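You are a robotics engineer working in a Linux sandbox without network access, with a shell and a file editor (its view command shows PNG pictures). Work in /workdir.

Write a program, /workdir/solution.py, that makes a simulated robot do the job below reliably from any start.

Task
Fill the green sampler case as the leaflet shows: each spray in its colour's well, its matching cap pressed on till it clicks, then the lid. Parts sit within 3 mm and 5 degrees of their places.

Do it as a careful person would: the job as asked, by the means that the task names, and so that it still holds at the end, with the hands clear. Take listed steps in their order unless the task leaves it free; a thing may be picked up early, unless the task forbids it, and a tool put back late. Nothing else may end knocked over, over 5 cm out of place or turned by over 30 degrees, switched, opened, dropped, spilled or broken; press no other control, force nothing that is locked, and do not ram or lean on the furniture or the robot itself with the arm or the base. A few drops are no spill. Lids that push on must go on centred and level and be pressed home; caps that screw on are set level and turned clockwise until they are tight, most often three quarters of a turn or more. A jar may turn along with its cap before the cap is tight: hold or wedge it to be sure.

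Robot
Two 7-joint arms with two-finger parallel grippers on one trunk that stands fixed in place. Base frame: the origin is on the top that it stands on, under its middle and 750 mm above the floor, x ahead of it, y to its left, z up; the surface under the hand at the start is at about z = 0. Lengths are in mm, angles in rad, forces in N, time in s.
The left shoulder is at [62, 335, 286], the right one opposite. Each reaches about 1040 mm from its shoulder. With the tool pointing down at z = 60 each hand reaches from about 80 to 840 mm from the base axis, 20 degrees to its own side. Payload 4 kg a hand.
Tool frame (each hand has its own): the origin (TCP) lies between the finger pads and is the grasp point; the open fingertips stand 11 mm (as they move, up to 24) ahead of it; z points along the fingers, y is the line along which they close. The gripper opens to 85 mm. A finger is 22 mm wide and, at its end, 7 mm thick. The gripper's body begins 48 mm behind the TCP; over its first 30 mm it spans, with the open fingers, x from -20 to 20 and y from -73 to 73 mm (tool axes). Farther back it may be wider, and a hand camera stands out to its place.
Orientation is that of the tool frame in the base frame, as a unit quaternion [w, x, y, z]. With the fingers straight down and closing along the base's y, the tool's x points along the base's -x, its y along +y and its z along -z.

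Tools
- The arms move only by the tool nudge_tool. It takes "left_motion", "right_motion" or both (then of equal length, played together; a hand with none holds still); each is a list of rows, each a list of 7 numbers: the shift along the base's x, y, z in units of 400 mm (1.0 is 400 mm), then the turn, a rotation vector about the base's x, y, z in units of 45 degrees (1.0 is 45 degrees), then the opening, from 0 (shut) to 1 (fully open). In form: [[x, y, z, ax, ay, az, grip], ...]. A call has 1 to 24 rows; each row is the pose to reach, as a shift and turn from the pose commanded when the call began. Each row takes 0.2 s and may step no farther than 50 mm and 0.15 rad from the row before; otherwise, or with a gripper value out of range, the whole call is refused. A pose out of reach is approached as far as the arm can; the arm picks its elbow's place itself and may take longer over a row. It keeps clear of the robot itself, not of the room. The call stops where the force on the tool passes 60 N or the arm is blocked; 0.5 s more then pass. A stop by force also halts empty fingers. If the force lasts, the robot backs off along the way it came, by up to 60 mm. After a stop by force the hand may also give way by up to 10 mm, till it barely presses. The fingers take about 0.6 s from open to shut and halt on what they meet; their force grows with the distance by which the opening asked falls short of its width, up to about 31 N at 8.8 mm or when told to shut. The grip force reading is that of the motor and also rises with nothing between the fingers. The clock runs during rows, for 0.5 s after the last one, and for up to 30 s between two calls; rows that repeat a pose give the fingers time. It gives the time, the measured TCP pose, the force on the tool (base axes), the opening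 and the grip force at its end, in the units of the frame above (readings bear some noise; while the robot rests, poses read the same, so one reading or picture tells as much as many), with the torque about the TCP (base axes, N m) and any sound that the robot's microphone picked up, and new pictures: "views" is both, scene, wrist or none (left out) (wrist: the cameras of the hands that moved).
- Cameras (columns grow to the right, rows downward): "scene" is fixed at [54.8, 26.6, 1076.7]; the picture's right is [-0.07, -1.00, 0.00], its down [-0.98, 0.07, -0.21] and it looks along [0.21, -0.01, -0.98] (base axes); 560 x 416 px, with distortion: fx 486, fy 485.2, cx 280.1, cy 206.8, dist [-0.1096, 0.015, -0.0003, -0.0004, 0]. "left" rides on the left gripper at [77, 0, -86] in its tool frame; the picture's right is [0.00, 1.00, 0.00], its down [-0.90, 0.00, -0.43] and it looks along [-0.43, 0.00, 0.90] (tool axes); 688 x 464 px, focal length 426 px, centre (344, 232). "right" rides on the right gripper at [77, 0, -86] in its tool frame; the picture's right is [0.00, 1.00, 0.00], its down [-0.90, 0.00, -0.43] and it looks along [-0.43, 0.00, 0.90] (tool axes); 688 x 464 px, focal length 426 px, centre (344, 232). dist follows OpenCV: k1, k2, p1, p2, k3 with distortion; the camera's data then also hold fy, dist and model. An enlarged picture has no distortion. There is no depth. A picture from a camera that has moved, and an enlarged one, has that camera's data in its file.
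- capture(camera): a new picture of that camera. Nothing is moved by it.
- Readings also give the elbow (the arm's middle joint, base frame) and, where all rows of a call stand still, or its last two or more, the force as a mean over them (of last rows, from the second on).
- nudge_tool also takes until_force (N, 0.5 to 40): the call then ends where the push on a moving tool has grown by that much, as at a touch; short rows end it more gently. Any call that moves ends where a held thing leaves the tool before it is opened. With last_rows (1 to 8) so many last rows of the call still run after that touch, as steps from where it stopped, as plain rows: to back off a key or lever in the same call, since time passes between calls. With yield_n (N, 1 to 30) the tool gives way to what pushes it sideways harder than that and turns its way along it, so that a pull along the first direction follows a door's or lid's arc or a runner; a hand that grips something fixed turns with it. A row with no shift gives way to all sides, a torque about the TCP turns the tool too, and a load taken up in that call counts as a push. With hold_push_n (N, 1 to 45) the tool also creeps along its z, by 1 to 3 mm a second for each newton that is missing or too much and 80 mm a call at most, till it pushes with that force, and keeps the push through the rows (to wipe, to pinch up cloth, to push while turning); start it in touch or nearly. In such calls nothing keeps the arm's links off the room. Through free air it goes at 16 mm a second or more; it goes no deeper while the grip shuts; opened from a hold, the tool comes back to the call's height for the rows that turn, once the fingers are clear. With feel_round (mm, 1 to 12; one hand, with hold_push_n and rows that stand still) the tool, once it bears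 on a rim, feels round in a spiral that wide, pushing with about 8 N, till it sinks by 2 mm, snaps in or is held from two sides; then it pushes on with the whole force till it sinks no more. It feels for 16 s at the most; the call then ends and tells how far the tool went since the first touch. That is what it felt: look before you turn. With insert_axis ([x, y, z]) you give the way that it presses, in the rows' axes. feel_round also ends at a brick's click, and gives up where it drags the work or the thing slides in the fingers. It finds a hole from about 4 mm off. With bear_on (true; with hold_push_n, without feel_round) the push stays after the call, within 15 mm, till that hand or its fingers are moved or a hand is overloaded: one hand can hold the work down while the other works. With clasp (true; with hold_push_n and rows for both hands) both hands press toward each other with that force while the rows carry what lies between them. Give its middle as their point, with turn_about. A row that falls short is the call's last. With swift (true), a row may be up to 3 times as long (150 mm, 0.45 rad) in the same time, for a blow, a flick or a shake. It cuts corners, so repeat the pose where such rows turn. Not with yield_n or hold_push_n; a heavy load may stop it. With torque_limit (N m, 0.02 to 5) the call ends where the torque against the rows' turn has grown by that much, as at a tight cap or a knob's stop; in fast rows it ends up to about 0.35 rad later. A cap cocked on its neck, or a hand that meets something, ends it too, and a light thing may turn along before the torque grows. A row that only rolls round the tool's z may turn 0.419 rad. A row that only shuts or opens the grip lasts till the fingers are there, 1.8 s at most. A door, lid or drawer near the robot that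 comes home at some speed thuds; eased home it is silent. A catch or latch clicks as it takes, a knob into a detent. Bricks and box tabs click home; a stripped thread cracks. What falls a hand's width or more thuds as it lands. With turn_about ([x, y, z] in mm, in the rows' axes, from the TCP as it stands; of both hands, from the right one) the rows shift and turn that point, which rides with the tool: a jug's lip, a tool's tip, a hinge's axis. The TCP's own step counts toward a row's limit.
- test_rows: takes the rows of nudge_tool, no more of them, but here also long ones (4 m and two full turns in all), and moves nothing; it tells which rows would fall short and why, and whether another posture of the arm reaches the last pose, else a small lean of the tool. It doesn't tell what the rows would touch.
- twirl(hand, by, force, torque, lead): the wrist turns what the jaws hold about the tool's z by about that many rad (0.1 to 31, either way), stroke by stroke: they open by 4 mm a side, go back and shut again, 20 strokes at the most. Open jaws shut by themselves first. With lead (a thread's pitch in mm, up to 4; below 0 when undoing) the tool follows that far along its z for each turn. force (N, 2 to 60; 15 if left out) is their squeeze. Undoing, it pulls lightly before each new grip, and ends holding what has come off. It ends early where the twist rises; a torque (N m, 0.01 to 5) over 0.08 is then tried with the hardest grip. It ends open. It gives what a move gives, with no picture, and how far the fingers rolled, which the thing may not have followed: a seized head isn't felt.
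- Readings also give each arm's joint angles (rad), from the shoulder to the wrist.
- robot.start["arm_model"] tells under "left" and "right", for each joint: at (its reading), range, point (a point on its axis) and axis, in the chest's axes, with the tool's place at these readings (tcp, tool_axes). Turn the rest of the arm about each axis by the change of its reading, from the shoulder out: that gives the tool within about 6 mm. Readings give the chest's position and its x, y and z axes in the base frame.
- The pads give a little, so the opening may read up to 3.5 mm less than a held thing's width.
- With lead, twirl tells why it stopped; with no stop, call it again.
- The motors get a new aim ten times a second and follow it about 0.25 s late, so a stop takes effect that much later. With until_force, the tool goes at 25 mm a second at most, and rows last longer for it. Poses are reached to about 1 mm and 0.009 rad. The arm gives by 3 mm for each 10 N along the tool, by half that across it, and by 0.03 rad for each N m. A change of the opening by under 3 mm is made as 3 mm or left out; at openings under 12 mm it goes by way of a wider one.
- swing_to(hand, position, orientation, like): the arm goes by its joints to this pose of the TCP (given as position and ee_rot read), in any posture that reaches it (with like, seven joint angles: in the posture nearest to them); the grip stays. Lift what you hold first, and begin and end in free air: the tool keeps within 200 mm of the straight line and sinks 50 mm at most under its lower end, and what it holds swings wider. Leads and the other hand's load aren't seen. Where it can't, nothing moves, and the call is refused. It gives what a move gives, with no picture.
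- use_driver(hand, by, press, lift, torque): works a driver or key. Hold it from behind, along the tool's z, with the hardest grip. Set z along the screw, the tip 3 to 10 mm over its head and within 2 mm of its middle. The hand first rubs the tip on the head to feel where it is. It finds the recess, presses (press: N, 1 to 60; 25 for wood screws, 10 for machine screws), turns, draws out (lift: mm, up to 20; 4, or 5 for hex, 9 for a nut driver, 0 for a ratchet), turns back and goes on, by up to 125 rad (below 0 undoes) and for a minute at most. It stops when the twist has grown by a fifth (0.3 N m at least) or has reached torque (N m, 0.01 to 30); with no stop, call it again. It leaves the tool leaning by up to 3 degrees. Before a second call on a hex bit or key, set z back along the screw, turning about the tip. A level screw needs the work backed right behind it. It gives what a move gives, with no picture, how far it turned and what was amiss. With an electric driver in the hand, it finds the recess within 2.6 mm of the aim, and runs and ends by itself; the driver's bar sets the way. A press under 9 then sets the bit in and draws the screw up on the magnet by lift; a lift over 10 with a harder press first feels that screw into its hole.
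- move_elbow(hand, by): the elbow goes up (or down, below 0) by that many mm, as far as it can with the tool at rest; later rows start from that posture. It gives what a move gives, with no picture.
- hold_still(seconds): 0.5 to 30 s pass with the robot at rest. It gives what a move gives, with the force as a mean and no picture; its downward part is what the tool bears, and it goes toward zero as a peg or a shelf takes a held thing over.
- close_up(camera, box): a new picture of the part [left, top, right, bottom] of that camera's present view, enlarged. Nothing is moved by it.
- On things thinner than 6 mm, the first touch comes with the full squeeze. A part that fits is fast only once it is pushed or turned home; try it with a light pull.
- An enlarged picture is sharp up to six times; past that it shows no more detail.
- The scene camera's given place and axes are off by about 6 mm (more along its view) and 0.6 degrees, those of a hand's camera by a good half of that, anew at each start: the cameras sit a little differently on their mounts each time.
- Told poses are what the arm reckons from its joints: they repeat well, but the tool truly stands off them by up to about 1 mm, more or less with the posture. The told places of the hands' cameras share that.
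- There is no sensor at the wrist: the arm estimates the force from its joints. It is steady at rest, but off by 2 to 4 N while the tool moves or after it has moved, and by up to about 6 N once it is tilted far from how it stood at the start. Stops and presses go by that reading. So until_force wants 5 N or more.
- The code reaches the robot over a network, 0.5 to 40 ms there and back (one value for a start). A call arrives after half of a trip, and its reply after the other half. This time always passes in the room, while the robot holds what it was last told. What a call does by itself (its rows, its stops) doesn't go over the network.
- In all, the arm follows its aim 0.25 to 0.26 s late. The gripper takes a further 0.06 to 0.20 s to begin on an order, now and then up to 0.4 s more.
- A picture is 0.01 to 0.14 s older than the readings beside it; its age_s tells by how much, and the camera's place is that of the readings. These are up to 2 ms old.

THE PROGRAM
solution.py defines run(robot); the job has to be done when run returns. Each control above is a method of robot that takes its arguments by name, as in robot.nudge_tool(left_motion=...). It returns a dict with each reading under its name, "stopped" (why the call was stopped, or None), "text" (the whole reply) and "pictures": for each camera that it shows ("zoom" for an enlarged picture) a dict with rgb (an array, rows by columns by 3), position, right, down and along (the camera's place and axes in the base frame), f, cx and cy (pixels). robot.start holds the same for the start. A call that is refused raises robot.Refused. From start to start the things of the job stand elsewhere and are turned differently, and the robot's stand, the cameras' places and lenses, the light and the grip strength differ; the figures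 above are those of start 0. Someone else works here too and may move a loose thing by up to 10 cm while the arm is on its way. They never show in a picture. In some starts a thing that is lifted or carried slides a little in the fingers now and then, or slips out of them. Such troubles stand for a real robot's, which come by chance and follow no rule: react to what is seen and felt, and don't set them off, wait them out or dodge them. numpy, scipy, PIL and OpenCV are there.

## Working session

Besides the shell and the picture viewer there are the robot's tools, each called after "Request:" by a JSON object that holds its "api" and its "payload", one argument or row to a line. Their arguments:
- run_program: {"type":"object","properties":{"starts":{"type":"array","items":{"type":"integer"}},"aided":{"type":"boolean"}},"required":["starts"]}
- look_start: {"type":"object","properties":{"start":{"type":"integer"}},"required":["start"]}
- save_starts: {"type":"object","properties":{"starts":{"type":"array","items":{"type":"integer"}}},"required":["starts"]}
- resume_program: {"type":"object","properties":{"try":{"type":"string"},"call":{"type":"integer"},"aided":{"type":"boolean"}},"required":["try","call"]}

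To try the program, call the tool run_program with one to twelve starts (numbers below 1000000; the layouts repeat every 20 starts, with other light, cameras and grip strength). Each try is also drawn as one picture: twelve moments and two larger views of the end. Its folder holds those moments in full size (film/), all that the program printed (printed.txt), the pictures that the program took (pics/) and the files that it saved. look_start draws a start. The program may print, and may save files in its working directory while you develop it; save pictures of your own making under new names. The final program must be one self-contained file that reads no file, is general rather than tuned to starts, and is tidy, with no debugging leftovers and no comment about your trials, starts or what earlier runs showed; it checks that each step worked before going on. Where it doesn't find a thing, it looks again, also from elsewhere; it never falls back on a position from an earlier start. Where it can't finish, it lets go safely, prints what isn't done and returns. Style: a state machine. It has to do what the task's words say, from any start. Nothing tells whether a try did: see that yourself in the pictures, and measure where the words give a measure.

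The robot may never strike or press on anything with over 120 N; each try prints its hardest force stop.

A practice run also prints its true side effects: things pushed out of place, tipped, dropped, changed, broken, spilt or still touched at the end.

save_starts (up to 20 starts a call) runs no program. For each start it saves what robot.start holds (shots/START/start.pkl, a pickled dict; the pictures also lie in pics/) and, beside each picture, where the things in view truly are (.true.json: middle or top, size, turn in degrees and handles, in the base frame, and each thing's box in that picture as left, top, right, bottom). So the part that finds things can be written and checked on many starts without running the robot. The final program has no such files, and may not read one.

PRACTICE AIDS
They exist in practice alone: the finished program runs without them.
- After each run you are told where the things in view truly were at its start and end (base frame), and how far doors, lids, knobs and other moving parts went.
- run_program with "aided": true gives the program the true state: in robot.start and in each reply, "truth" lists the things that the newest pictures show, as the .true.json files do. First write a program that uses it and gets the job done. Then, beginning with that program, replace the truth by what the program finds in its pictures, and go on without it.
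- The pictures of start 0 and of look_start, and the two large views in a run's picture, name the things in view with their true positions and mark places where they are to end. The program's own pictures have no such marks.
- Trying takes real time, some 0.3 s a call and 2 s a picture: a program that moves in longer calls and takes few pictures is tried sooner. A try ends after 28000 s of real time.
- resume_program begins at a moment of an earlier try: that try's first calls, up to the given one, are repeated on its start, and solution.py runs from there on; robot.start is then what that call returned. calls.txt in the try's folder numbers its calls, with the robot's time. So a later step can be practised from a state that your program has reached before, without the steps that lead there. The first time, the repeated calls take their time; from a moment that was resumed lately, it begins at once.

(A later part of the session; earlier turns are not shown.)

```bash
cd /workdir && cat src/i_job.py
```

```text
# --------------------------------------------------------------------------- the job

State = enum.Enum("State", "SURVEY CHOOSE SEARCH INSPECT PICK SET_DOWN PLACE VERIFY RECOVER REVIEW FINISH GIVE_UP END")


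class Job:
    """The state machine: each state is the method of its name and returns the next state."""

    STATIONS = ((350, 210, 390, 0, 25), (380, 210, 310), (330, 210, 310, 55, -8))
    PATIENCE = 14  # troubles within one step before the job is given up
    ASIDE = ((0, 0), (0, 0), (0.8, 0), (-0.8, 0), (0, 0.8), (0, -0.8))  # where one try after the other aims

    def __init__(self, robot):
        self.link, self.scene = Link(robot), Scene()
        self.arms = [Arm(self.link, "left"), Arm(self.link, "right")]
        self.planner, scene = Planner(self.scene, self.arms), self.scene
        self.steps = ([InsertStep(scene, scene.insert, scene.case)]
                      + [SprayStep(scene, spray, scene.insert) for spray in scene.sprays]
                      + [CapStep(scene, cap, spray) for cap, spray in zip(scene.caps, scene.sprays)]
                      + [LidStep(scene, scene.lid, scene.insert)])
        self.step, self.arm, self.rest = self.steps[0], self.arms[0], None
        self.troubles, self.misses, self.touched = 0, 0, False

    def run(self, state=State.SURVEY):
        while state is not State.END:
            try:
                state = getattr(self, state.name.lower())()
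            except Trouble as trouble:
                print(f"Trouble: {trouble}.")
                self.troubles += 1
                self.planner.doubt = 0.4 * (self.troubles - 1)
                state = State.RECOVER
            if self.troubles > self.PATIENCE and state is not State.END:
                state = State.GIVE_UP

    # ---- what the states share

    def other(self, arm):
        return self.arms[arm is self.arms[0]]

    def world(self, arm):
        """All that an arm keeps clear of on its way."""
        other = self.other(arm)
        solids = self.scene.obstacles() if self.scene.leaflet.seen else FIXTURES + [BACK]
        return solids + [TABLE, LOOSE] + other.model.solids(other.joints)

    def go(self, arm, target, purpose=None):
        """Takes an arm to a pose; if it fails, that pose, or the one it was to lead to, is shunned."""
        try:
            arm.travel(target, self.world(arm))
        except Trouble:
            self.planner.shunned.append((arm, target if purpose is None else purpose))
            raise

    def go_above(self, target):
        self.go(self.arm, self.arm.hover(target, self.scene.ground()), target)

    def descend(self, target, short):
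        """Goes straight down till just short of a pose; if something is in the way, that pose is shunned."""
        if self.arm.feel(moved(target, short * Z), 8):
            self.planner.shunned.append((self.arm, target))
            self.touched = True
            raise Trouble(f"the {self.arm.name} hand was stopped on its way down")

    def park(self, arm):
        if norm(arm.pose[:3, 3] - arm.parking[:3, 3]) > 10:
            self.go(arm, arm.parking)

    def engage(self, arm):
        """Makes this the working arm, with the other one out of its way."""
        self.park(self.other(arm))
        self.arm = arm

    def sight(self, thing):
        view = self.arm.look(thing.place, thing.size.max() + 25).among(self.scene.screens(thing))
        return view.among([self.arm.held.solid(self.arm.load)]) if self.arm.held else view

    def confirm(self, thing, views, slack=None):
        if not self.scene.see(thing, views, slack=slack):
            self.scene.lose(thing)
            raise Trouble(f"the {thing.name} is not where it was")

    def locate(self, fixture, views):
        frame, _ = fixture.find(views, None)
        if frame is None:
            raise Trouble(f"the {fixture.name} is not to be seen")
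        self.scene.move(fixture, frame)

    def take_camera(self, *wanted):
        """Takes a camera to a lookout, if one is in reach; an arm that holds something does the looking itself."""
        choice = self.planner.lookout([self.arm] + [self.other(self.arm)] * (not self.arm.held), *wanted)
        if choice:
            self.engage(choice[0])
            self.go(*choice)
        return bool(choice)

    def overview(self, point):
        """A wide picture from above a point, in a list, if one can be had; with no point, from where the hand is."""
        if point is not None and not self.take_camera(point * (1, 1, 0), [330 * Z] + cone(330, 20)):
            return []
        return [self.arm.look().without([self.arm.held.solid(self.arm.load)] if self.arm.held else [])]

    def look_at(self, thing, above, *choices):
        """An enlarged picture of a thing above some height, from the first choice of offsets that shows it well."""
        corners, screens = thing.solid().corners(), self.scene.screens(thing)
        corners = corners[corners[:, 2] > above]

        def hidden(offset):
            return np.any([solid.blocks(corners, thing.place + offset) for solid in screens], 0).mean()

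        for most, offsets in itertools.product((0, 0.12, 0.3, 0.6), choices):
            if self.take_camera(thing.place, [offset for offset in offsets if hidden(offset) <= most]):
                return self.sight(thing)
        return None

    def study(self, thing, views, choices):
        """Adds a close look to these views, if one can be had, and finds the thing anew in them."""
        view = self.look_at(thing, 0, *choices)
        if view:
            views = views + [view]
            frame, _ = thing.find(views, self.scene.board)
            thing.frame = thing.frame if frame is None else frame
            self.confirm(thing, views)
        return views

    def measure_grip(self):
        """Measures the held thing in the fingers; says whether it was seen there."""
        arm, thing = self.arm, self.arm.held
        if not self.step.is_held(arm):
            raise Trouble(f"the {thing.name} is not in the fingers")
        view = arm.look(arm.load[:3, 3], thing.size.max() + 20).among(self.scene.obstacles())
        grip = thing.in_hand(arm.grip, view.from_tool(), arm.gap)
        arm.grip = arm.grip if grip is None else grip
        return grip is not None

    def check_grip(self):
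        if not self.measure_grip():
            self.misses += 2
            raise Trouble(f"the {self.arm.held.name} sits badly in the fingers")

    def let_go(self):
        arm, thing = self.arm, self.arm.held
        opening = arm.width + RELEASE
        thing.frame, thing.seen, arm.held = arm.load, True, None
        arm.set_opening(opening)
        arm.lift_clear(self.scene.ground())

    # ---- the states

    def survey(self):
        """Calibrates both cameras and finds the board, the leaflet and all parts that are in sight."""
        scene, order = self.scene, sorted(self.arms, key=lambda arm: arm.side * arm.pose[1, 3])
        shots = {arm: [(arm.snap(), arm.pose)] for arm in order}
        for arm in order:
            arm.opening = OPEN
            arm.line(raised(arm.aim, 350), settle=0)
        for place, arm in itertools.product(self.STATIONS, order):
            self.go(arm, moved(station(arm, *place), self.planner.dice.uniform(-8, 8, 3) * min(self.troubles, 4)))
            shots[arm].append((arm.snap(), arm.pose))
        for arm in order:
            arm.calibrate(shots[arm])
        overviews = [arm.view(shots[arm][1][0]) for arm in order]
        self.locate(scene.board, overviews)
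        for arm, view in zip(order, overviews):
            arm.balance(view, scene.board)
        views = {arm: [arm.view(picture) for picture, _ in shots[arm][1:]] for arm in order}
        self.locate(scene.leaflet, [views[arm][0] for arm in order])
        for arm in order:
            arm.mount = sharpen_mount(views[arm], scene.board)
        everything = sum(views.values(), [])
        scene.board.frame = scene.board.refine(scene.board.frame, everything)[0]
        for thing in scene.parts:
            scene.seek(thing, everything)
        return State.CHOOSE

    def choose(self):
        """Decides what the first step that is not done needs next."""
        if not self.step.done and self.step.base.seen and self.step.is_home():
            self.step.conclude()
        step = next((step for step in self.steps if not step.done), None)
        if step is None:
            return State.FINISH
        if step is not self.step:
            self.step, self.troubles, self.planner.doubt, self.planner.shunned = step, 0, 0.0, []
        if not step.base.seen or not (step.thing.seen or self.arm.held):
            return State.SEARCH
        if self.arm.held:
            return State.PLACE if self.rest is None and self.misses < 4 else State.SET_DOWN
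        return State.PICK if step.thing.oriented else State.INSPECT

    def search(self):
        """Looks for the missing base or thing: from here, over its last place, then all over the table."""
        thing = self.step.thing if self.step.base.seen else self.scene.anchor(self.step.base)
        last = thing.place * (1, 1, 0)
        far = sorted(grid((170, 420), (-480, -240, 0, 240, 480), (0,)), key=lambda point: norm(point - last))
        views = []
        for point in [None, last, last + 120 * Y, last - 120 * Y] + far:
            for view in self.overview(point):
                views.append(view)
                if self.scene.seek(thing, views[-3:]):
                    return State.CHOOSE
        self.troubles += self.PATIENCE // 3
        raise Trouble(f"the {thing.name} is not to be found")

    def inspect(self):
        """Looks at a cap from above, to learn how it lies, and at one end, to learn which is the open one."""
        cap = self.step.thing
        views = self.study(cap, [], [cone(distance, slant, 12) for distance, slant in ((210, 17), (300, 27))])
        if cap.lies():
            axis = cap.frame[:3, 2]
            views = self.study(cap, views, [
                [offset for offset in cone(distance, slant, 36) if abs(unit(offset * (1, 1, 0)) @ axis) > least]
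                for distance, slant, least in ((210, 45, 0.99), (210, 35, 0.8), (300, 40, 0.6), (400, 30, 0.6))])
        if views:
            cap.orient(views[-1])
        if not cap.oriented:
            raise Trouble(f"the open end of the {cap.name} is in doubt")
        return State.CHOOSE

    def pick(self):
        step, thing = self.step, self.step.thing
        _, arm, thing.frame, hold, self.rest = self.planner.plan(step, self.arm)
        self.engage(arm)
        arm.opening, self.misses = thing.width(hold) + step.spare, 0
        self.go_above(thing.frame @ hold)
        self.confirm(thing, [self.sight(thing)])
        arm.line(raised(thing.frame @ hold, arm.aim[2, 3]))
        self.descend(thing.frame @ hold, 2)
        view = self.sight(thing)
        if view.reaches(thing.place[None]).all():
            self.confirm(thing, [view])
        arm.steer(thing.frame @ hold)
        arm.set_opening(step.closed)
        grip = inv(arm.pose) @ thing.frame
        arm.held, arm.grip, thing.seen = thing, pose(inv(hold)[:3, :3], grip[:3, 3] * (1, 0, 1)), False
        arm.lift_clear(self.scene.ground())
        self.check_grip()
        return State.CHOOSE

    def set_down(self):
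        """Lays the held thing on a free place, to take it anew."""
        arm, planned = self.arm, self.rest is not None
        rest, self.rest, self.misses = self.rest if planned else self.planner.rest(self.step, arm), None, 4
        self.troubles += 1
        self.go_above(rest @ inv(arm.grip))
        if planned:
            self.check_grip()
        self.descend(rest @ inv(arm.grip), 12)
        arm.feel(rest @ inv(arm.grip), 6, 1.5)
        self.let_go()
        self.step.thing.frame = rest
        self.step.thing.oriented = planned or type(self.step.thing).oriented
        self.confirm(self.step.thing, [self.sight(self.step.thing)])
        return State.CHOOSE

    def place(self):
        """Measures the base and the grip, and seats the held thing."""
        step, arm = self.step, self.arm
        goal, cost = self.planner.goal(step, arm, inv(arm.grip))
        if not np.isfinite(cost):
            return State.SET_DOWN
        self.misses, views = self.misses + 1, []
        for viewpoint in self.planner.viewpoints(step, arm, goal):
            self.go(arm, viewpoint, goal @ inv(arm.grip))
            views.append(self.sight(step.base))
        self.confirm(step.base, views, step.base_slack)
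        goal = step.goal_like(goal)
        goal = level(goal[:3, 3], heading(goal)) @ shift(*self.ASIDE[step.tries % len(self.ASIDE)])
        self.go_above(goal @ inv(arm.grip))
        self.descend(goal @ inv(arm.grip), step.entry + 10)
        self.check_grip()
        step.tries += 1
        if not step.seat(arm, goal):
            raise Trouble(f"the {step.thing.name} did not go home")
        if not step.clicked:
            self.measure_grip()
            if arm.load[2, 3] - goal[2, 3] > 3.5:
                raise Trouble(f"the {step.thing.name} stuck on its way home")
        self.let_go()
        return State.VERIFY

    def verify(self):
        """Looks whether the thing that was let go over its base is home."""
        step, thing = self.step, self.step.thing
        thing.seen, view = False, self.sight(thing)
        for slant in (25, 45, None):
            if view and self.scene.see(thing, [view], step.guesses(), SEATED) and step.is_home():
                return State.CHOOSE
            view = slant and self.look_at(thing, thing.place[2], cone(150 + thing.size.max(), slant, 12))
        raise Trouble(f"the {thing.name} is not in its place")

    def recover(self):
        """Takes stock after a trouble and gets the hand into free air."""
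        arm, step = self.arm, self.step
        for each in self.arms:
            each.aim = each.pose
        if not self.scene.leaflet.seen:
            return State.SURVEY
        dropped = arm.held and not step.is_held(arm)
        if dropped:
            step.thing.frame, arm.held = arm.load, None
        if not arm.held:
            arm.set_opening(max(arm.opening, step.thing.size[1] + RELEASE))
        arm.lift_clear(self.scene.ground())
        if arm.held and self.misses < 4:
            self.check_grip()
        if dropped and norm((step.thing.place - step.goals()[0][:3, 3])[:2]) < 12:
            step.thing.frame = moved(step.thing.frame, (step.goals()[0][2, 3] - step.thing.place[2]) * Z)
            return State.VERIFY
        return State.REVIEW if self.touched or self.troubles % 4 == 0 else State.CHOOSE

    def review(self):
        """Looks whether a loose thing has come into the way."""
        scene, self.touched = self.scene, False
        for view in self.overview(self.arm.aim[:3, 3]):
            for thing in scene.parts:
                loose = thing not in scene.packed + [self.arm.held]
                if loose and not scene.see(thing, [view.among(scene.screens(thing))]):
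                    scene.seek(thing, [view])
        return State.CHOOSE

    def finish(self):
        self.park(self.arm)
        print("The sampler case is filled and closed.")
        return State.END

    def give_up(self):
        """Sets down what is held, gets the hand clear and says what is left to do."""
        arm = self.arm
        arm.aim = arm.pose
        if arm.held and not self.step.is_held(arm):
            arm.held = None
        if arm.held:
            with contextlib.suppress(Trouble):
                arm.lift_clear(self.scene.ground())
                self.set_down()
        with contextlib.suppress(Trouble):
            if arm.held:
                arm.lower(arm.load[2, 3], 8, 5)
                self.let_go()
            arm.lift_clear(self.scene.ground())
            self.park(arm)
        left = [step.thing.name for step in self.steps if not step.done]
        print(f"Not in place: {', '.join(left) or 'nothing'}.")
        return State.END


def run(robot):
    Job(robot).run()
```

```bash
cd /workdir && cat src/g_steps.py src/h_plan.py
```

```text
# --------------------------------------------------------------------------- the steps

RELEASE = 6.0  # how much wider than a thing the fingers open to let it go
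SEATED = (3, 3, 3, 3, 3, 3)  # how far a thing may be off when it is looked for on its base


def from_above(z, gap):
    """The tool's pose in a standing thing's frame, with the fingertips at that height."""
    return shift(0, 0, z + fingertip(gap)) @ DOWN


def slanted(thing, lean, camera_up, end):
    """The tool's pose in the frame of a round thing, leaning from its z toward its x.

    The pads reach down its z as far as the given end, and stop short of the far side.
    """
    frame = turn(Y, lean) @ DOWN @ turn(Z, 180 if camera_up else 0)
    corners = apply(frame, grid((-11, 11), (0,), (fingertip(thing.size[0]),)))
    return shift(1.3 - thing.size[0] / 2 - corners[:, 0].min(), 0, end - corners[:, 2].min()) @ frame


def endwise(thing, lean, aside, height):
    """The tool's pose for taking a round thing by its ends, with the fingertips that far short of its axis."""
    return turn(Z, lean) @ turn(Y, 90) @ shift(0, aside, height + fingertip(thing.size[2])) @ DOWN @ turn(Z, 90)


def tilt(pivot, pitch, roll=0):
    return shift(*pivot) @ turn(Y, pitch) @ turn(X, roll) @ inv(shift(*pivot))


def either_way(holds):
    """The holds on a round thing, and the same with its ends swapped."""
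    return [(flip @ hold, cost) for hold, cost in holds for flip in (np.eye(4), turn(X, 180))]


class Step:
    """Takes one thing to its place on a base.

    A hold is the tool's pose in the thing's frame; each comes with a cost.
    """

    spare = 9.0             # how much wider than the thing the fingers open to take it
    closed = 0.0            # the opening that is asked while it is held
    viewpoints = ((0, 0, 0), (0, 0, 30))  # from where the base can be looked at: along the tool's x and y, and up
    looks = 1               # how many of them are used
    entry = 0.0             # how far above its goal the thing first meets the base
    base_slack, clicked = None, False

    def __init__(self, scene, thing, base):
        self.scene, self.thing, self.base, self.done, self.tries = scene, thing, base, False, 0

    def handling_holds(self):
        """Holds that serve to set the thing down so that it can be taken to its place."""
        return self.holds()

    def clearing_holds(self):
        """Holds that serve to get the thing out of a tight spot."""
        return [(hold @ shift(z=-3) @ turn(Y, lean), abs(lean) / 30)
                for hold, _ in self.holds() for lean in (15, -15, 30, -30)]

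    def is_held(self, arm):
        return max(self.closed + 1.5, 10) < arm.gap < arm.width + 3

    def lead(self, arm, goal, pivot, stages, force):
        """Leads the thing through stages (shift from the goal, pitch and roll about a pivot).

        Says whether it got through them all without meeting anything.
        """
        way = [goal @ shift(x, y, z) @ tilt(pivot, pitch, roll) @ inv(arm.grip) for x, y, z, pitch, roll in stages]
        way = through([arm.aim] + way, stride=1.5, degrees=1.5)
        return not arm.follow(way, settle=1, free=False, until_force=force)["stopped"]

    def aim(self, arm, goal):
        """Brings the thing's lower end exactly over its place."""
        target = moved(goal, (self.entry + 3.5) * Z) @ inv(arm.grip)
        arm.steer(target, apply(arm.grip, -self.thing.size[2] / 2 * Z))

    def guesses(self):
        """Where the thing may be after it was let go over its base."""
        return [self.thing.frame, self.goal_like(self.thing.frame)]

    def goal_like(self, frame):
        return min(self.goals(), key=lambda goal: angle(goal[:3, 0], frame[:3, 0]))

    def is_home(self):
        off = self.thing.place - self.goals()[0][:3, 3]
        return self.thing.seen and angle(self.thing.frame[:3, 2], Z) < 4.5 and abs(off[2]) < 2.2 and norm(off[:2]) < 12

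    def conclude(self):
        self.done = True
        self.scene.packed.append(self.thing)


class InsertStep(Step):
    """The foam is squeezed narrow; one end dips into the case and pushes it into line."""

    spare, closed, entry, looks = 28.0, 24.0, 29.0, 2
    viewpoints = ((30, 85, 35), (30, -85, 35), (30, 65, 70), (30, -65, 70))

    def holds(self):
        return [(spin @ from_above(9.5, 43), 0.0) for spin in spins(180)]

    def goals(self):
        return [self.base.frame @ shift(z=10) @ spin for spin in spins(180)]

    def seat(self, arm, goal):
        stages = ((-3, 0, 33, 3.5, 0), (-3, 0, 23.5, 3.5, 0), (1.5, 0, 23.5, 3.5, 0),
                  (3, 0, 23.5, 0, 0), (3, 0, 20, 0, 0))
        return self.lead(arm, goal, (85.4, 0, -23), stages, 8) and arm.lower(28, 9, 2.5)

    def conclude(self):
        """From now on the case is found by the insert, which hides it."""
        super().conclude()
        self.base.frame = level(self.thing.place - 10 * Z, heading(self.thing.frame))


class SprayStep(Step):
    entry = 26.0

    def holds(self):
        leaning = [(slanted(self.thing, lean, camera_up, -4), lean / 30 + 0.8 * (not camera_up))
                   for lean in (15, 30, 45) for camera_up in (True, False)]
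        return [(from_above(-4, 16), 0.0)] + leaning

    def handling_holds(self):
        return [(slanted(self.thing, 90, camera_up, -15), 0.0) for camera_up in (True, False)] + self.holds()

    def clearing_holds(self):
        return either_way((slanted(self.thing, lean, camera_up, end), abs(end + 13) / 20)
                          for lean in (0, 20, 50, 70, 90) for camera_up in (True, False) for end in (-28, -13, 0))

    def goals(self):
        return [self.base.seat(self.thing.mark) @ spin for spin in spins()]

    def seat(self, arm, goal):
        self.aim(arm, goal)
        arm.lower(12, 7, 1.5)
        return arm.load[2, 3] - goal[2, 3] < self.entry - 5.5 and arm.lower(self.entry, 7, 2.5)


class CapStep(Step):
    """The cap goes over the head tilted, slides down one side of it onto the collar, and is pressed till it clicks."""

    entry, looks, base_slack = 18.0, 2, SEATED
    viewpoints = ((0, 55, 25), (0, -55, 25), (0, 25, 45), (0, -25, 45), (0, 0, 10), (0, 0, 60))

    def holds(self):
        return ([(slanted(self.thing, lean, True, -14.5), cost) for lean, cost in ((42, 0.0), (35, 0.1), (52, 0.3))]
                + [(slanted(self.thing, lean, True, -9.5), 1.0) for lean in (25, 35)])

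    def handling_holds(self):
        return either_way([(slanted(self.thing, 90, camera_up, -11), 0.0) for camera_up in (True, False)]
                          + [(slanted(self.thing, lean, True, -9.5), 1.0) for lean in (58, 50)])

    def clearing_holds(self):
        across = [(slanted(self.thing, lean, camera_up, end), abs(end + 12) / 10) for lean in (0, 25, 50, 70, 90)
                  for camera_up in (True, False) for end in (-14.5, -9.5, -4.5, -0.5)]
        by_ends = [(endwise(self.thing, lean, aside, height), 1.2 + height / 12 + abs(aside) / 10)
                   for lean in (0, 20, -20, 40, -40) for aside in (0, 5, -5) for height in (-5, -1, 2)]
        askew = [(turn(X, yaw) @ slanted(self.thing, lean, camera_up, -9.5), 4.0)
                 for yaw in (15, -15, 30, -30, 45, -45, 60, -60, 75, -75) for lean in (90, 72, 55, 38)
                 for camera_up in (True, False)]
        return either_way(across + by_ends + (askew if self.thing.lies() else []))

    def goals(self):
        return [level(self.base.crown()[:3, 3], heading(self.scene.insert.frame)) @ spin for spin in spins(10)]

    def seat(self, arm, goal):
        pivot, clicks = (0, 0, -11), arm.link.clicks
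        stages = ((0, 0, 15, -10, 0), (-2.5, 0, 12, -10, 0), (-2.5, 0, 6, -10, 0), (0, 0, 5, 0, 0), (0, 0, 1.5, 0, 0))
        self.aim(arm, goal @ tilt(pivot, -10))
        self.lead(arm, goal, pivot, stages, 7)
        if arm.load[2, 3] - goal[2, 3] < 5.6 and angle(arm.load[:3, 2], Z) < 4:
            for force in (20, 28, 36):
                if arm.link.clicks == clicks:
                    arm.lower(0.7 * force + 4, force, 1.5)
                    arm.follow([arm.pose], free=False)
        self.clicked = arm.link.clicks > clicks
        return self.clicked

    def guesses(self):
        return [moved(self.base.crown(), height * Z) for height in (0, 4, 9)]

    def is_home(self):
        return super().is_home() and self.clicked


class LidStep(Step):
    """The lid is held lightly, so that it keeps its width; one corner dips first and draws the case into line."""

    spare, closed, entry, looks = 28.0, 46.0, 17.0, 2
    viewpoints = ((25, 100, 0), (25, -100, 0), (25, 80, 40), (25, -80, 40))

    def holds(self):
        return [(spin @ from_above(11, 50), 0.0) for spin in spins(180)]

    def goals(self):
        return [self.base.frame @ shift(z=41) @ spin for spin in spins(180)]

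    def seat(self, arm, goal):
        stages = ((2.5, 2.5, 20, 3, -10), (2.5, 2.5, 11.5, 3, -10), (-1, 2.5, 11.5, 3, -10), (-2.5, 2.5, 11.5, 0, -10),
                  (-2.5, -1.5, 11.5, 0, -10), (-3, -4, 11.5, 0, 0), (-3.5, -4.5, 9, 0, 0), (-3, -4, 5, 0, 0))
        return self.lead(arm, goal, (86, 22, -35), stages, 8) and arm.lower(12, 8, 1.5)


# --------------------------------------------------------------------------- choosing arms and poses

Plan = collections.namedtuple("Plan", "cost arm aspect hold rest")  # rest: where the thing is set down first, if at all


class Planner:
    """Chooses among the arms, holds and poses. With doubt, other choices than the best get their turn."""

    AWKWARD = 4.5  # the cost from which a detour is preferred

    def __init__(self, scene, arms):
        self.scene, self.arms = scene, arms
        self.idle = {arm: other.model.solids(other.model.posture(other.parking)[0], 15)
                     for arm, other in zip(arms, arms[::-1])}
        self.doubt, self.dice = 0.0, np.random.default_rng(0)
        self.shunned = []  # arms and tool poses that have led to trouble

    def rate(self, arm, frames, gap, obstacles, closed=None):
        """How awkward and tight each pose is, or inf; where the fingers close, the way down to it counts too."""
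        frames, shut = np.reshape(frames, (-1, 4, 4)), hand_balls(closed or gap)
        balls, obstacles = np.vstack([hand_balls(gap), shut]), obstacles + self.idle[arm]
        shut[:, 3] += 8 * (shut[:, 3] > 5)
        balls[:, 3] += 4 * (balls[:, 3] >= 10)
        floors = [TABLE, Solid(self.scene.board.frame, self.scene.board.size + (6, 6, 0))]
        room = np.where(clearance(np.vstack([balls, shut]), frames, floors) > -0.8, np.inf, 0)
        for z in (0, 8, 20, 40, 70):
            left = room > 1.5
            room[left] = np.minimum(room[left], clearance(balls, shift(z=z) @ frames[left], obstacles))
        costs = np.full(len(frames), np.inf)
        for i in np.flatnonzero(room > 1.5):
            joints, cost = arm.model.posture(frames[i])
            way_up = between(frames[i], moved(frames[i], (110 if closed else 10) * Z))
            if (np.isfinite(cost) and arm.model.trace(joints, way_up)
                    and clearance(arm.model.link_balls(joints), np.eye(4), obstacles + [TABLE])[0] > 15):
                failures = sum(other is arm and norm(difference(frame, frames[i]) * (1, 1, 1, 60, 60, 60)) < 25
                               for other, frame in self.shunned)
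                costs[i] = cost + 3 / room[i] + self.AWKWARD * failures
        return costs + np.maximum(-arm.side * frames[:, 1, 3], 0) / 400 + self.doubt * self.dice.random(len(frames))

    def taking(self, step, arm, frames, hold):
        width = step.thing.width(np.reshape(hold, (-1, 4, 4))[0])
        return self.rate(arm, frames @ hold, width + step.spare, self.scene.obstacles(step.thing), width)

    def goal(self, step, arm, hold):
        """The best of a step's goals for this hold, and its cost."""
        goals, width, obstacles = step.goals(), step.thing.width(hold), self.scene.obstacles(step.thing, step.base)
        costs = self.rate(arm, np.array(goals) @ hold, width + RELEASE / 3, obstacles, width)
        return goals[np.argmin(costs)], costs.min()

    def takes(self, step, options):
        """For options (arm, hold, cost), the plans that can take the thing where it lies."""
        aspects, plans = np.array(step.thing.aspects()), []
        for (arm, _), alike in itertools.groupby(options, lambda option: (option[0], step.thing.width(option[1]))):
            _, holds, extras = zip(*alike)
            costs = self.taking(step, arm, aspects, np.array(holds)[:, None]).reshape(len(holds), -1)
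            plans += [Plan(extra + row.min(), arm, aspects[np.argmin(row)], hold, None)
                      for hold, extra, row in zip(holds, extras, costs)]
        return sorted((plan for plan in plans if np.isfinite(plan.cost)), key=lambda plan: plan.cost)

    def plan(self, step, working):
        """How to take a step's thing: to its place, else to a rest from which it can go there, else into the open."""
        def options(holds):
            return [(arm, hold, cost + 0.3 * (arm is not working)) for arm in self.arms for hold, cost in holds]

        placing = [(arm, hold, cost + self.goal(step, arm, hold)[1]) for arm, hold, cost in options(step.holds())]
        placing = [option for option in placing if np.isfinite(option[2])]
        if not placing:
            raise Trouble(f"no hand reaches the place of the {step.thing.name}")
        direct = self.takes(step, placing)
        if direct and direct[0].cost < min(option[2] for option in placing) + self.AWKWARD:
            return direct[0]
        batches = self.scene.rests(step.thing, step.base.place)
        for holds, dearest, stranded in ((step.handling_holds, self.AWKWARD, np.inf), (step.clearing_holds, np.inf, 9)):
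            plans = [plan for plan in self.takes(step, options(holds())) if plan.cost < dearest]
            for rests, plan in itertools.product(batches, plans[:8]):
                costs = self.taking(step, plan.arm, rests, plan.hold)
                rests, costs = rests[np.isfinite(costs)], costs[np.isfinite(costs)]
                onward = [cost + self.taking(step, arm, rests, hold) for arm, hold, cost in placing]
                costs += np.minimum(np.min(onward, 0), stranded)
                if np.isfinite(costs).any():
                    return plan._replace(rest=rests[np.argmin(costs)])
        if not direct:
            raise Trouble(f"no hand can take the {step.thing.name}")
        return direct[0]

    def rest(self, step, arm):
        """A free place where the arm can set down what it holds, as it holds it; at worst a little above one."""
        for height, rests in itertools.product((0, 4, 8, 14), self.scene.rests(step.thing, arm.load[:3, 3])):
            rests = shift(z=height) @ rests
            costs = self.taking(step, arm, rests, inv(arm.grip))
            if np.isfinite(costs).any():
                return rests[np.argmin(costs)]
        raise Trouble(f"there is no place to set the {step.thing.name} down")

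    def viewpoints(self, step, arm, goal):
        """Poses from which the arm that holds a step's thing can look at the base."""
        ground = self.scene.ground()
        hover = arm.hover(goal @ inv(arm.grip), ground)
        frames = np.array([arm.hover(moved(hover @ shift(x, y), up * Z), ground) for x, y, up in step.viewpoints])
        free = np.isfinite(self.rate(arm, frames, arm.gap, self.scene.obstacles()))
        free &= clearance(arm.balls(), frames, self.scene.obstacles()) > 10
        return list(frames[free][:step.looks]) or [hover]

    def lookout(self, arms, point, offsets):
        """An arm and a pose whose camera looks at a point from one of the offsets; the first arm is preferred."""
        aims = [along(point + offset, -offset) @ spin for offset in offsets for spin in spins(30)]
        options = []
        for arm in arms:
            frames = np.reshape(aims, (-1, 4, 4)) @ inv(arm.mount)
            costs = self.rate(arm, frames, OPEN, self.scene.obstacles() + [LOOSE]) + 0.3 * (arm is not arms[0])
            costs += [angle(frame[:3, 2], -Z) / 40 + norm(difference(arm.pose, frame)[3:]) / 4 for frame in frames]
            options += [(cost, arm, frame) for cost, frame in zip(costs, frames) if np.isfinite(cost)]
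        return min(options, key=lambda option: option[0])[1:] if options else None
```

```bash
cd /workdir && cat src/d_things.py
```

```text
# --------------------------------------------------------------------------- the things of the job


def probes_at(points, mark, weight, normals=(0, 0, 0)):
    points = np.reshape(points, (-1, 3))
    return np.c_[points, np.broadcast_to(normals, points.shape), np.tile((mark, weight), (len(points), 1))]


def circle(count):
    turns = np.arange(count) * 2 * np.pi / count
    return np.c_[np.cos(turns), np.sin(turns), np.zeros(count)]


def cone(distance, slant, count=4):
    """Offsets of one length all round the vertical, at a slant from it."""
    return list(distance * (np.cos(np.radians(slant)) * Z + np.sin(np.radians(slant)) * circle(count)))


def box_outline(size, eye):
    """The edges of a box that stand against the background."""
    half, edges = size / 2, []
    for i, j, k in ((0, 1, 2), (1, 2, 0), (2, 0, 1)):
        for a, b in grid((-1, 1), (-1, 1)):
            if (a * eye[j] > half[j]) != (b * eye[k] > half[k]):
                middle, run = half * (a * np.eye(3)[j] + b * np.eye(3)[k]), (half[i] - 1.5) * np.eye(3)[i]
                edges.append(segment(middle - run, middle + run, -unit(middle), GREEN, 3.0))
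    return np.vstack(edges)


def flanks(radius, low, high, eye, mark):
    """The two lines along which a cylinder about z stands against the background."""
    bearing, spread = np.arctan2(eye[1], eye[0]), np.arccos(min(1.0, radius / max(norm(eye[:2]), 1e-6)))
    outs = [np.array([np.cos(a), np.sin(a), 0]) for a in (bearing - spread, bearing + spread)]
    edges = np.vstack([segment(radius * out + low * Z, radius * out + high * Z, -out, mark, 0.8) for out in outs])
    return edges if spread > 0.9 else edges[:0]


def arc(radius, z, eye, side, mark, *faces):
    """The part of a circle about z where each face (radial, axial, least cosine) turns to the eye."""
    outs = circle(int(7 * radius))
    points = radius * outs + z * Z
    sight, keep = unit(eye - points), np.ones(len(outs), bool)
    for radial, axial, least in faces:
        keep &= (unit(radial * outs + axial * Z) * sight).sum(1) > least
    return np.c_[points, np.cross(Z, outs), side[0] * outs + side[1] * Z, np.full(len(outs), mark)][keep]


def rim(radius, z, eye, mark, face, other):
    """The part of the corner between two faces of a round thing that stands against the background."""
    side = -unit(np.add(face, other))
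    return np.vstack([arc(radius, z, eye, side, mark, (*a, 0.0), (-b[0], -b[1], 0.0))
                      for a, b in ((face, other), (other, face))])


class Thing:
    """Something on the table: its looks, its bulk and where it was last seen.

    The frame is at its middle. Coarse probes find it; its edges then give the exact pose.
    """

    name, size, round = "", np.zeros(3), False
    mark, step, yaws = GREEN, 8.0, range(0, 180, 9)
    slack, reaches, restarts, enough = (6, 6, 1, 1, 1, 4), (8, 5, 3, 2, 1), (), 0.9
    held_reaches, held_share = (4, 2.5, 1.5, 1, 0.6, 0.4), 0.65
    oriented = True  # whether it is known which end is which

    def __init__(self):
        self.frame, self.seen = shift(330, 0, 0), False

    @property
    def place(self):
        return self.frame[:3, 3]

    def solid(self, frame=None):
        return Solid(self.frame if frame is None else frame, self.size, self.round)

    def solids(self):
        return [self.solid()]

    def width(self, hold):
        """Its size between the fingers when the tool has this pose in its frame."""
        closing = np.abs(hold[:3, 1])
        return round(self.size @ (norm(closing[:2]), 0, closing[2])) if self.round else self.size[np.argmax(closing)]

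    def lies(self):
        return abs(self.frame[2, 2]) < 0.7

    def aspects(self):
        """Its frames that differ only by symmetry; the x of a round thing that lies points up."""
        if not self.round:
            return [self.frame]
        return [along(self.place, self.frame[:3, 2])] if self.lies() else [self.frame @ spin for spin in spins()]

    def attitudes(self):
        """The ways in which it can be set down on a floor at z = 0."""
        ways = [shift(z=self.size[2] / 2)] + [shift(z=self.size[0] / 2) @ turn(Y, -90)] * self.round
        return [spin @ way for way in ways for spin in spins(30)]

    def held_edges(self, eye, _gap):
        return self.edges(eye)

    def shows_in(self, _view, _frame):
        """Whether the view has its colour at that pose; edges that are marked by a colour need no such proof."""
        return True

    def in_hand(self, grip, view, gap):
        """Its pose between the pads, where it may have slid or swivelled; None if it is not seen."""
        slides = grid(np.arange(-12, 13, 3), (0,), np.arange(-12, 13, 3), (0,), (0, -0.12, 0.12, -0.25, 0.25), (0,))
        sizes = norm(slides * (1, 1, 1, 1, 25, 1), axis=1)
        centred, best = moved(grip, -grip[1, 3] * Y), (None, 0.0)
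        order, least_tries = np.argsort(sizes), 0
        for tried, i in enumerate([order[0], *order]):
            reaches = self.held_reaches if tried else self.held_reaches[-2:] * 2
            frame, share, seen = fit(lambda eye: self.held_edges(eye, gap), nudged(centred, slides[i]), [view],
                                     (4, 0.3, 4, 0.4, 6, 0.6), reaches)
            merit = share - sizes[i] / 100
            if share > self.held_share and seen > 25 and merit > best[1] and self.shows_in(view, frame):
                best, least_tries = (frame, merit), 60 * (norm(frame[:3, 3] - centred[:3, 3]) > 2)
            if best[1] > max(0.95 - tried / 100, 0.75) and tried >= least_tries:
                break
        return best[0]

    def spots(self, views, z):
        """The places at a height that show this thing's mark in some view."""
        found = [view.at_height(np.argwhere((view.tints[..., self.mark] > 0.5) & (view.hidden == 0))[::2, ::-1], z)
                 for view in views]
        cells = np.unique(np.round(np.vstack(found)[:, :2] / self.step), axis=0) * self.step
        cells = cells[np.all((cells > (30, -430)) & (cells < (730, 620)), 1)]
        return np.c_[cells, np.zeros(len(cells))]

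    def resting(self, views, board, attitudes, height):
        """Frames in these attitudes, that high over the table and over the board, where the views suggest."""
        for floor, margin in ((0, -3), (Board.TOP, 3)):
            spots = self.spots(views, floor + height)
            yield arranged(spots[board.floor(spots, margin) == floor] + (floor + height) * Z, attitudes)

    def guesses(self, views, board):
        """Families of frames to try, each with the merit that one of them has to reach."""
        upright = self.resting(views, board, [turn(Z, yaw) for yaw in self.yaws], self.size[2] / 2)
        return [(frames, self.enough) for frames in upright]

    def refine(self, frame, views, slack=None):
        """The pose near this one that suits the views best, the share of its edges that show, and its merit."""
        slack = slack or self.slack
        first = fit(self.edges, frame, views, slack, self.reaches)
        again = [fit(self.edges, moved(start, apply(turn(Z, heading(start)), (*by, 0))), views, slack, self.reaches[2:])
                 for start in (frame, first[0]) for by in self.restarts if first[1] < 0.95]
        frame, share, seen = max([first] + again, key=lambda result: result[1])
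        return frame, share * (seen >= 25), (share + probe(self.probes, frame[None], views)[0]) * (seen >= 25)

    def find(self, views, board):
        """The pose that suits the views best and how well it does; or None and 0."""
        nudges = grid(*[np.linspace(-self.step, self.step, 5)] * 2, (0,))
        best = None, 0.0
        for frames, enough in self.guesses(views, board):
            scores = [probe(self.probes, frames[i:i + 2000], views) for i in range(0, len(frames), 2000)]
            for guess in peaks(frames, np.concatenate([[]] + scores), min(self.size[1], 25), 2 if self.round else 6):
                near = arranged(nudges + guess[:3, 3], [turn(Z, a * self.yaws.step) @ pose(guess[:3, :3])
                                                        for a in np.linspace(-0.6, 0.6, 5)])
                frame, _, merit = self.refine(near[np.argmax(probe(self.probes, near, views))], views)
                if merit > max(best[1], enough):
                    best = frame, merit
        return best


class Board(Thing):
    """The grey board with its wooden rim; x runs from its left end to its right."""

    TOP, GREY = 9.0, (130, 122, 111)
    name, size, yaws = "board", np.array([680.0, 265.0, TOP]), range(-102, -77)
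    slack = (6, 6, 0.3, 0.05, 0.05, 1)
    probes = np.vstack([probes_at(rectangle(4.5 * Z, 336 - inset, 128.5 - inset, 1, ANY, 12, 40)[:, :3], WOOD, weight)
                        for inset, weight in ((0, 1), (10, -0.5))])

    def guesses(self, views, board):
        places = grid(np.arange(220, 400, 6), np.arange(-70, 140, 7), (4.5,))
        return [(arranged(places, [turn(Z, yaw) for yaw in self.yaws]), 0.8)]

    def edges(self, _eye):
        return rectangle(4.5 * Z, 332, 124.5, 1, WOOD, spacing=6)

    def rings(self):
        """The middles of the wooden rings that the sprays stand in."""
        return apply(self.frame, grid(-108.2 - 48 * np.arange(5), (-57.4,), (10.5,)))

    def screen(self):
        """What it hides behind it, without the things that lie on it."""
        return self.solid(moved(self.frame, -2 * Z))

    def solids(self):
        return [self.solid()] + [Solid(shift(*ring), (28, 28, 12), True) for ring in self.rings()]

    def floor(self, points, margin=0.0):
        """The height of what lies under these points."""
        local = np.abs(apply(inv(self.frame), points)[..., :2])
        return self.TOP * np.all(local <= self.size[:2] / 2 + margin, -1)


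class Leaflet(Thing):
    """The sheet that leans back on its stand; the frame is at the middle of its foot, x to the back."""

    SHEET = turn(Y, 27)
    name, size, yaws, step = "leaflet", np.array([12.0, 420.0, 297.0]), range(-12, 13, 3), 10.0
    slack = (8, 8, 0.3, 0.1, 0.5, 2)
    probes = np.vstack([probes_at(apply(turn(Y, 27), grid((0,), ys, zs)), GREEN, weight) for ys, zs, weight in (
        ((-185, -130, -70), (58, 80), 1), ((-35, 20, 85), (55, 90), 1), ((120, 185), (65, 78), 1),
        ((-185, -130, -70), (38, 101), -1), ((-205, -53, 101, 206), (60, 80), -1),
        ((-150, -50, 50, 150), (8, -12), -1))])

    def guesses(self, views, board):
        places = grid(np.arange(400, 600, 6), np.arange(-180, 200, 8), (0,))
        return [(arranged(places, [turn(Z, yaw) for yaw in self.yaws]), 1.0)]

    def edges(self, _eye):
        up = self.SHEET[:3, 2]
        return np.vstack([segment(-208 * Y, 208 * Y, up, LIGHT, 6)] + [
            segment(210 * s * Y, 210 * s * Y + 200 * up, -s * Y, ANY, 6) for s in (1, -1)])

    def solid(self, frame=None):
        return Solid(self.frame @ self.SHEET @ shift(4, 0, 148.5), self.size + (0, 8, 4))

    def solids(self):
        return [self.solid()] + [Solid(self.frame @ shift(x, 0, z / 2), (2 * (195 - x), 428, z))
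                                 for x, z in ((115, 75), (135, 150), (160, 240))]


class Case(Thing):
    name, size = "case", np.array([178.0, 50.0, 32.0])
    slack, restarts = (6, 6, 0.4, 0.1, 0.2, 4), ((4, 0), (-4, 0), (0, 3), (0, -3))
    probes = np.vstack([probes_at(grid((-82, -40, 0, 40, 82), (-18, 18), (-14, 16)), GREEN, 1),
                        probes_at(grid((-80, -30, 30, 80), (-33, 33), (-16, 16)), GREEN, -1),
                        probes_at(grid((-97, 97), (-15, 15), (-16, 16)), GREEN, -1)])

    def edges(self, eye):
        return box_outline(self.size, eye)


class Lid(Thing):
    name, size, enough = "lid", np.array([178.0, 50.0, 70.0]), 1.15
    slack, restarts = (6, 6, 2, 4, 4, 4), ((7.5, 0), (-7.5, 0), (15, 0), (-15, 0), (0, 7), (0, -7))
    probes = np.vstack([probes_at(grid((-70, -35, 0, 35, 70), (-9, 9), (35,)), GREEN, 1),
                        probes_at(grid((-82, -50, 50, 82), (-18, 18), (-33,)), GREEN, 1),
                        probes_at(grid((-80, -30, 30, 80), (-33, 33), (-35, 35)), GREEN, -1),
                        probes_at(grid((-97, 97), (-15, 15), (-35, 35)), GREEN, -1)])

    def top_edges(self, _eye):
        """Both sides of the gold line."""
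        return np.vstack([rectangle(35 * Z, 81.35 + 0.7 * s, 18 + 0.7 * s, -s, LIGHT, 2.5) for s in (1, -1)])

    def edges(self, eye):
        return np.vstack([box_outline(self.size, eye), self.top_edges(eye)])

    def held_edges(self, eye, gap):
        """It gets a little narrower in a grip."""
        return self.edges(eye) * np.r_[1, (gap + 0.3) / self.size[1], np.ones(8)]


class Insert(Thing):
    """The foam block; x runs from the yellow well to the orange one."""

    PITCH, WELL_FLOOR = 32.0, -3.0
    name, size, mark, step, yaws = "insert", np.array([170.8, 42.8, 46.0]), 2, 4.0, range(0, 360, 6)
    slack, reaches, enough = (4, 4, 2, 5, 5, 3), (5, 4, 3, 2, 1, 1), 0.7
    probes = np.vstack([probes_at(grid((-6, 6), (-15, 15), (23,)) + 32 * (i - 2) * X, i, 1) for i in range(5)])

    def guesses(self, views, board):
        """It stands on the table or the board, or has come to rest on the rim of the case."""
        attitudes = [turn(Z, yaw) @ shift(y=15) for yaw in self.yaws]
        return [(arranged(self.spots(views, z + 23) + z * Z, attitudes), self.enough) for z in (29, 46, 63)]

    def edges(self, _eye):
        return np.vstack([rectangle((self.PITCH * (i - 2), y, 23), 11.03, 3.72, -1, i, 1.2, 1.5)
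                          for i in range(5) for y in (15.13, -15.13)])

    def held_edges(self, eye, gap):
        """The whole block gets narrower in a grip."""
        return self.edges(eye) * np.r_[1, (gap + 0.2) / self.size[1], np.ones(8)]

    def seat(self, mark):
        """The pose of a spray in its well."""
        return self.frame @ shift(self.PITCH * (mark - 2), 0, self.WELL_FLOOR + 35)


class Spray(Thing):
    """z runs from its foot to its head."""

    BANDS = ((-20.0, -3.4), (8.0, 15.0))
    size, round, step, yaws = np.array([16.0, 16.0, 70.0]), True, 3.0, range(0, 360, 10)
    slack, reaches, restarts = (3, 3, 0.5, 0.5, 0.5, 4), (2, 1.5, 1, 0.6), 2 * circle(4)[:, :2]

    def __init__(self, mark):
        super().__init__()
        self.mark, self.name = mark, f"{COLOURS[mark]} spray"
        outs = circle(10)
        self.probes = np.vstack(
            [probes_at(8 * outs + z * Z, mark, weight, outs) for z, weight in ((-15, 1), (-8, 1), (11.5, 1), (2.3, -1))]
            + [probes_at(5.8 * outs + 22 * Z, GOLD, 0.5, outs), probes_at(35 * Z, mark, -4),
               probes_at(12 * outs - 8 * Z, mark, -0.3)])

    def guesses(self, views, board):
        standing = arranged(self.spots(views, Board.TOP + 25) + (Board.TOP + 35) * Z, [np.eye(4)])
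        lying = self.resting(views, board, [turn(Z, yaw) @ turn(Y, 90) @ shift(z=12) for yaw in self.yaws], 8)
        ringed = arranged(board.rings() + 29 * Z, [np.eye(4)])
        return [(ringed, 0.55), (standing, self.enough)] + [(frames, 1.05) for frames in lying]

    def edges(self, eye):
        side = (1, 0, 0.25)
        edges = [flanks(5.85, 18, 25.5, eye, GOLD), flanks(5, 27, 33.5, eye, ANY),
                 rim(5, 34.2, eye, ANY, (1, 0), (1, 1)), rim(4.2, 35, eye, ANY, (1, 1), (0, 1)),
                 arc(5.85, 17, eye, (0, 1), GOLD, side)]
        for low, high in self.BANDS:
            edges += [flanks(8, low + 0.5, high - 0.5, eye, self.mark), arc(8, low, eye, (0, 1), self.mark, side),
                      arc(8, high, eye, (0, -1), self.mark, side)]
        return np.vstack(edges)

    def solids(self):
        return [Solid(self.frame @ shift(z=-9), (16, 16, 52), True),
                Solid(self.frame @ shift(z=26), (11.7, 11.7, 18), True)]

    def crown(self):
        """The pose of its cap when that is on."""
        return self.frame @ shift(z=28)


class Cap(Thing):
    """z runs from its open end to its closed one."""

    size, round, step, yaws = np.array([17.0, 17.0, 22.0]), True, 2.5, range(0, 180, 15)
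    slack, reaches, restarts, enough = (3, 3, 0.3, 0.3, 0.3, 10), (3, 2, 1, 0.6, 0.6), 2 * circle(4)[:, :2], 0.75
    held_reaches, held_share, oriented = (1.5, 1, 0.6, 0.4, 0.3), 0.78, False

    def __init__(self, mark):
        super().__init__()
        self.mark, self.name = mark, f"{COLOURS[mark]} cap"
        outs = circle(6)
        self.probes = np.vstack([probes_at(r * outs + z * s * Z, mark, weight) for s in (1, -1)
                                 for r, z, weight in ((6.5, 9, 1), (11.5, 7, -1), (5, 14, -1))])

    def guesses(self, views, board):
        lying = self.resting(views, board, [turn(Z, yaw) @ turn(Y, 90) for yaw in self.yaws], 8.5)
        return [(frames, self.enough) for frames in (*lying, *self.resting(views, board, [np.eye(4)], 11))]

    def outline(self, eye, mark):
        return np.vstack([flanks(8.5, -10.5, 9.5, eye, mark), rim(8.5, -11, eye, mark, (0, -1), (1, 0)),
                          rim(8.5, 10, eye, mark, (1, 0), (1, 1)), rim(7.5, 11, eye, mark, (1, 1), (0, 1))])

    def edges(self, eye):
        """Its glossy side may mirror the table, so plain edges count as well as coloured ones."""
        return np.vstack([self.outline(eye, self.mark), self.outline(eye, ANY)])

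    def held_edges(self, eye, gap):
        """The pads shade its colour and mostly hide its flanks; its rim and chamfer still show."""
        if gap > self.size[0] + 1.5 or abs(unit(eye)[2]) > 0.85:
            return self.outline(eye, ANY)
        side = (1, 0, 0.25)
        return np.vstack([arc(radius, z, eye, (0, 1), ANY, side, *faces)
                          for radius, z, *faces in ((8.5, -11), (8.5, 10), (7.5, 11, (1, 1, 0.2)))])

    def shows_in(self, view, frame):
        covered = view.outline(self.solid(frame).corners()) > view.hidden
        return view.tints[covered, self.mark].sum() > 0.08 * covered.sum()

    def bore_contrast(self, view, frame):
        """How much the view differs inside and outside of the bore's edge."""
        rgb = cv2.GaussianBlur(view.rgb, (0, 0), 1.5)
        rings = (view.project(apply(frame, radius * circle(96) - 11 * Z)) for radius in (5.3, 6.9))
        inside, outside = (view.read(rgb, ring).reshape(12, 8, 3).mean(1) for ring in rings)
        return np.median(norm(inside - outside, axis=1) / (norm(inside + outside, axis=1) / 2 + 15))

    def orient(self, view):
        """Turns its frame the right way round, by whether the end that the view shows has a bore."""
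        facing = self.frame if self.frame[:3, 2] @ (view.eye - self.place) < 0 else self.frame @ turn(X, 180)
        facing, away = (fit(self.edges, frame, [view], self.slack, (1, 0.6, 0.4))[0]
                        for frame in (facing, facing @ turn(X, 180)))
        contrast = self.bore_contrast(view, facing)
        self.frame = facing if contrast > 0.12 else away
        self.oriented = angle(facing[:3, 2], self.place - view.eye) < 75 and not 0.09 < contrast < 0.15
```

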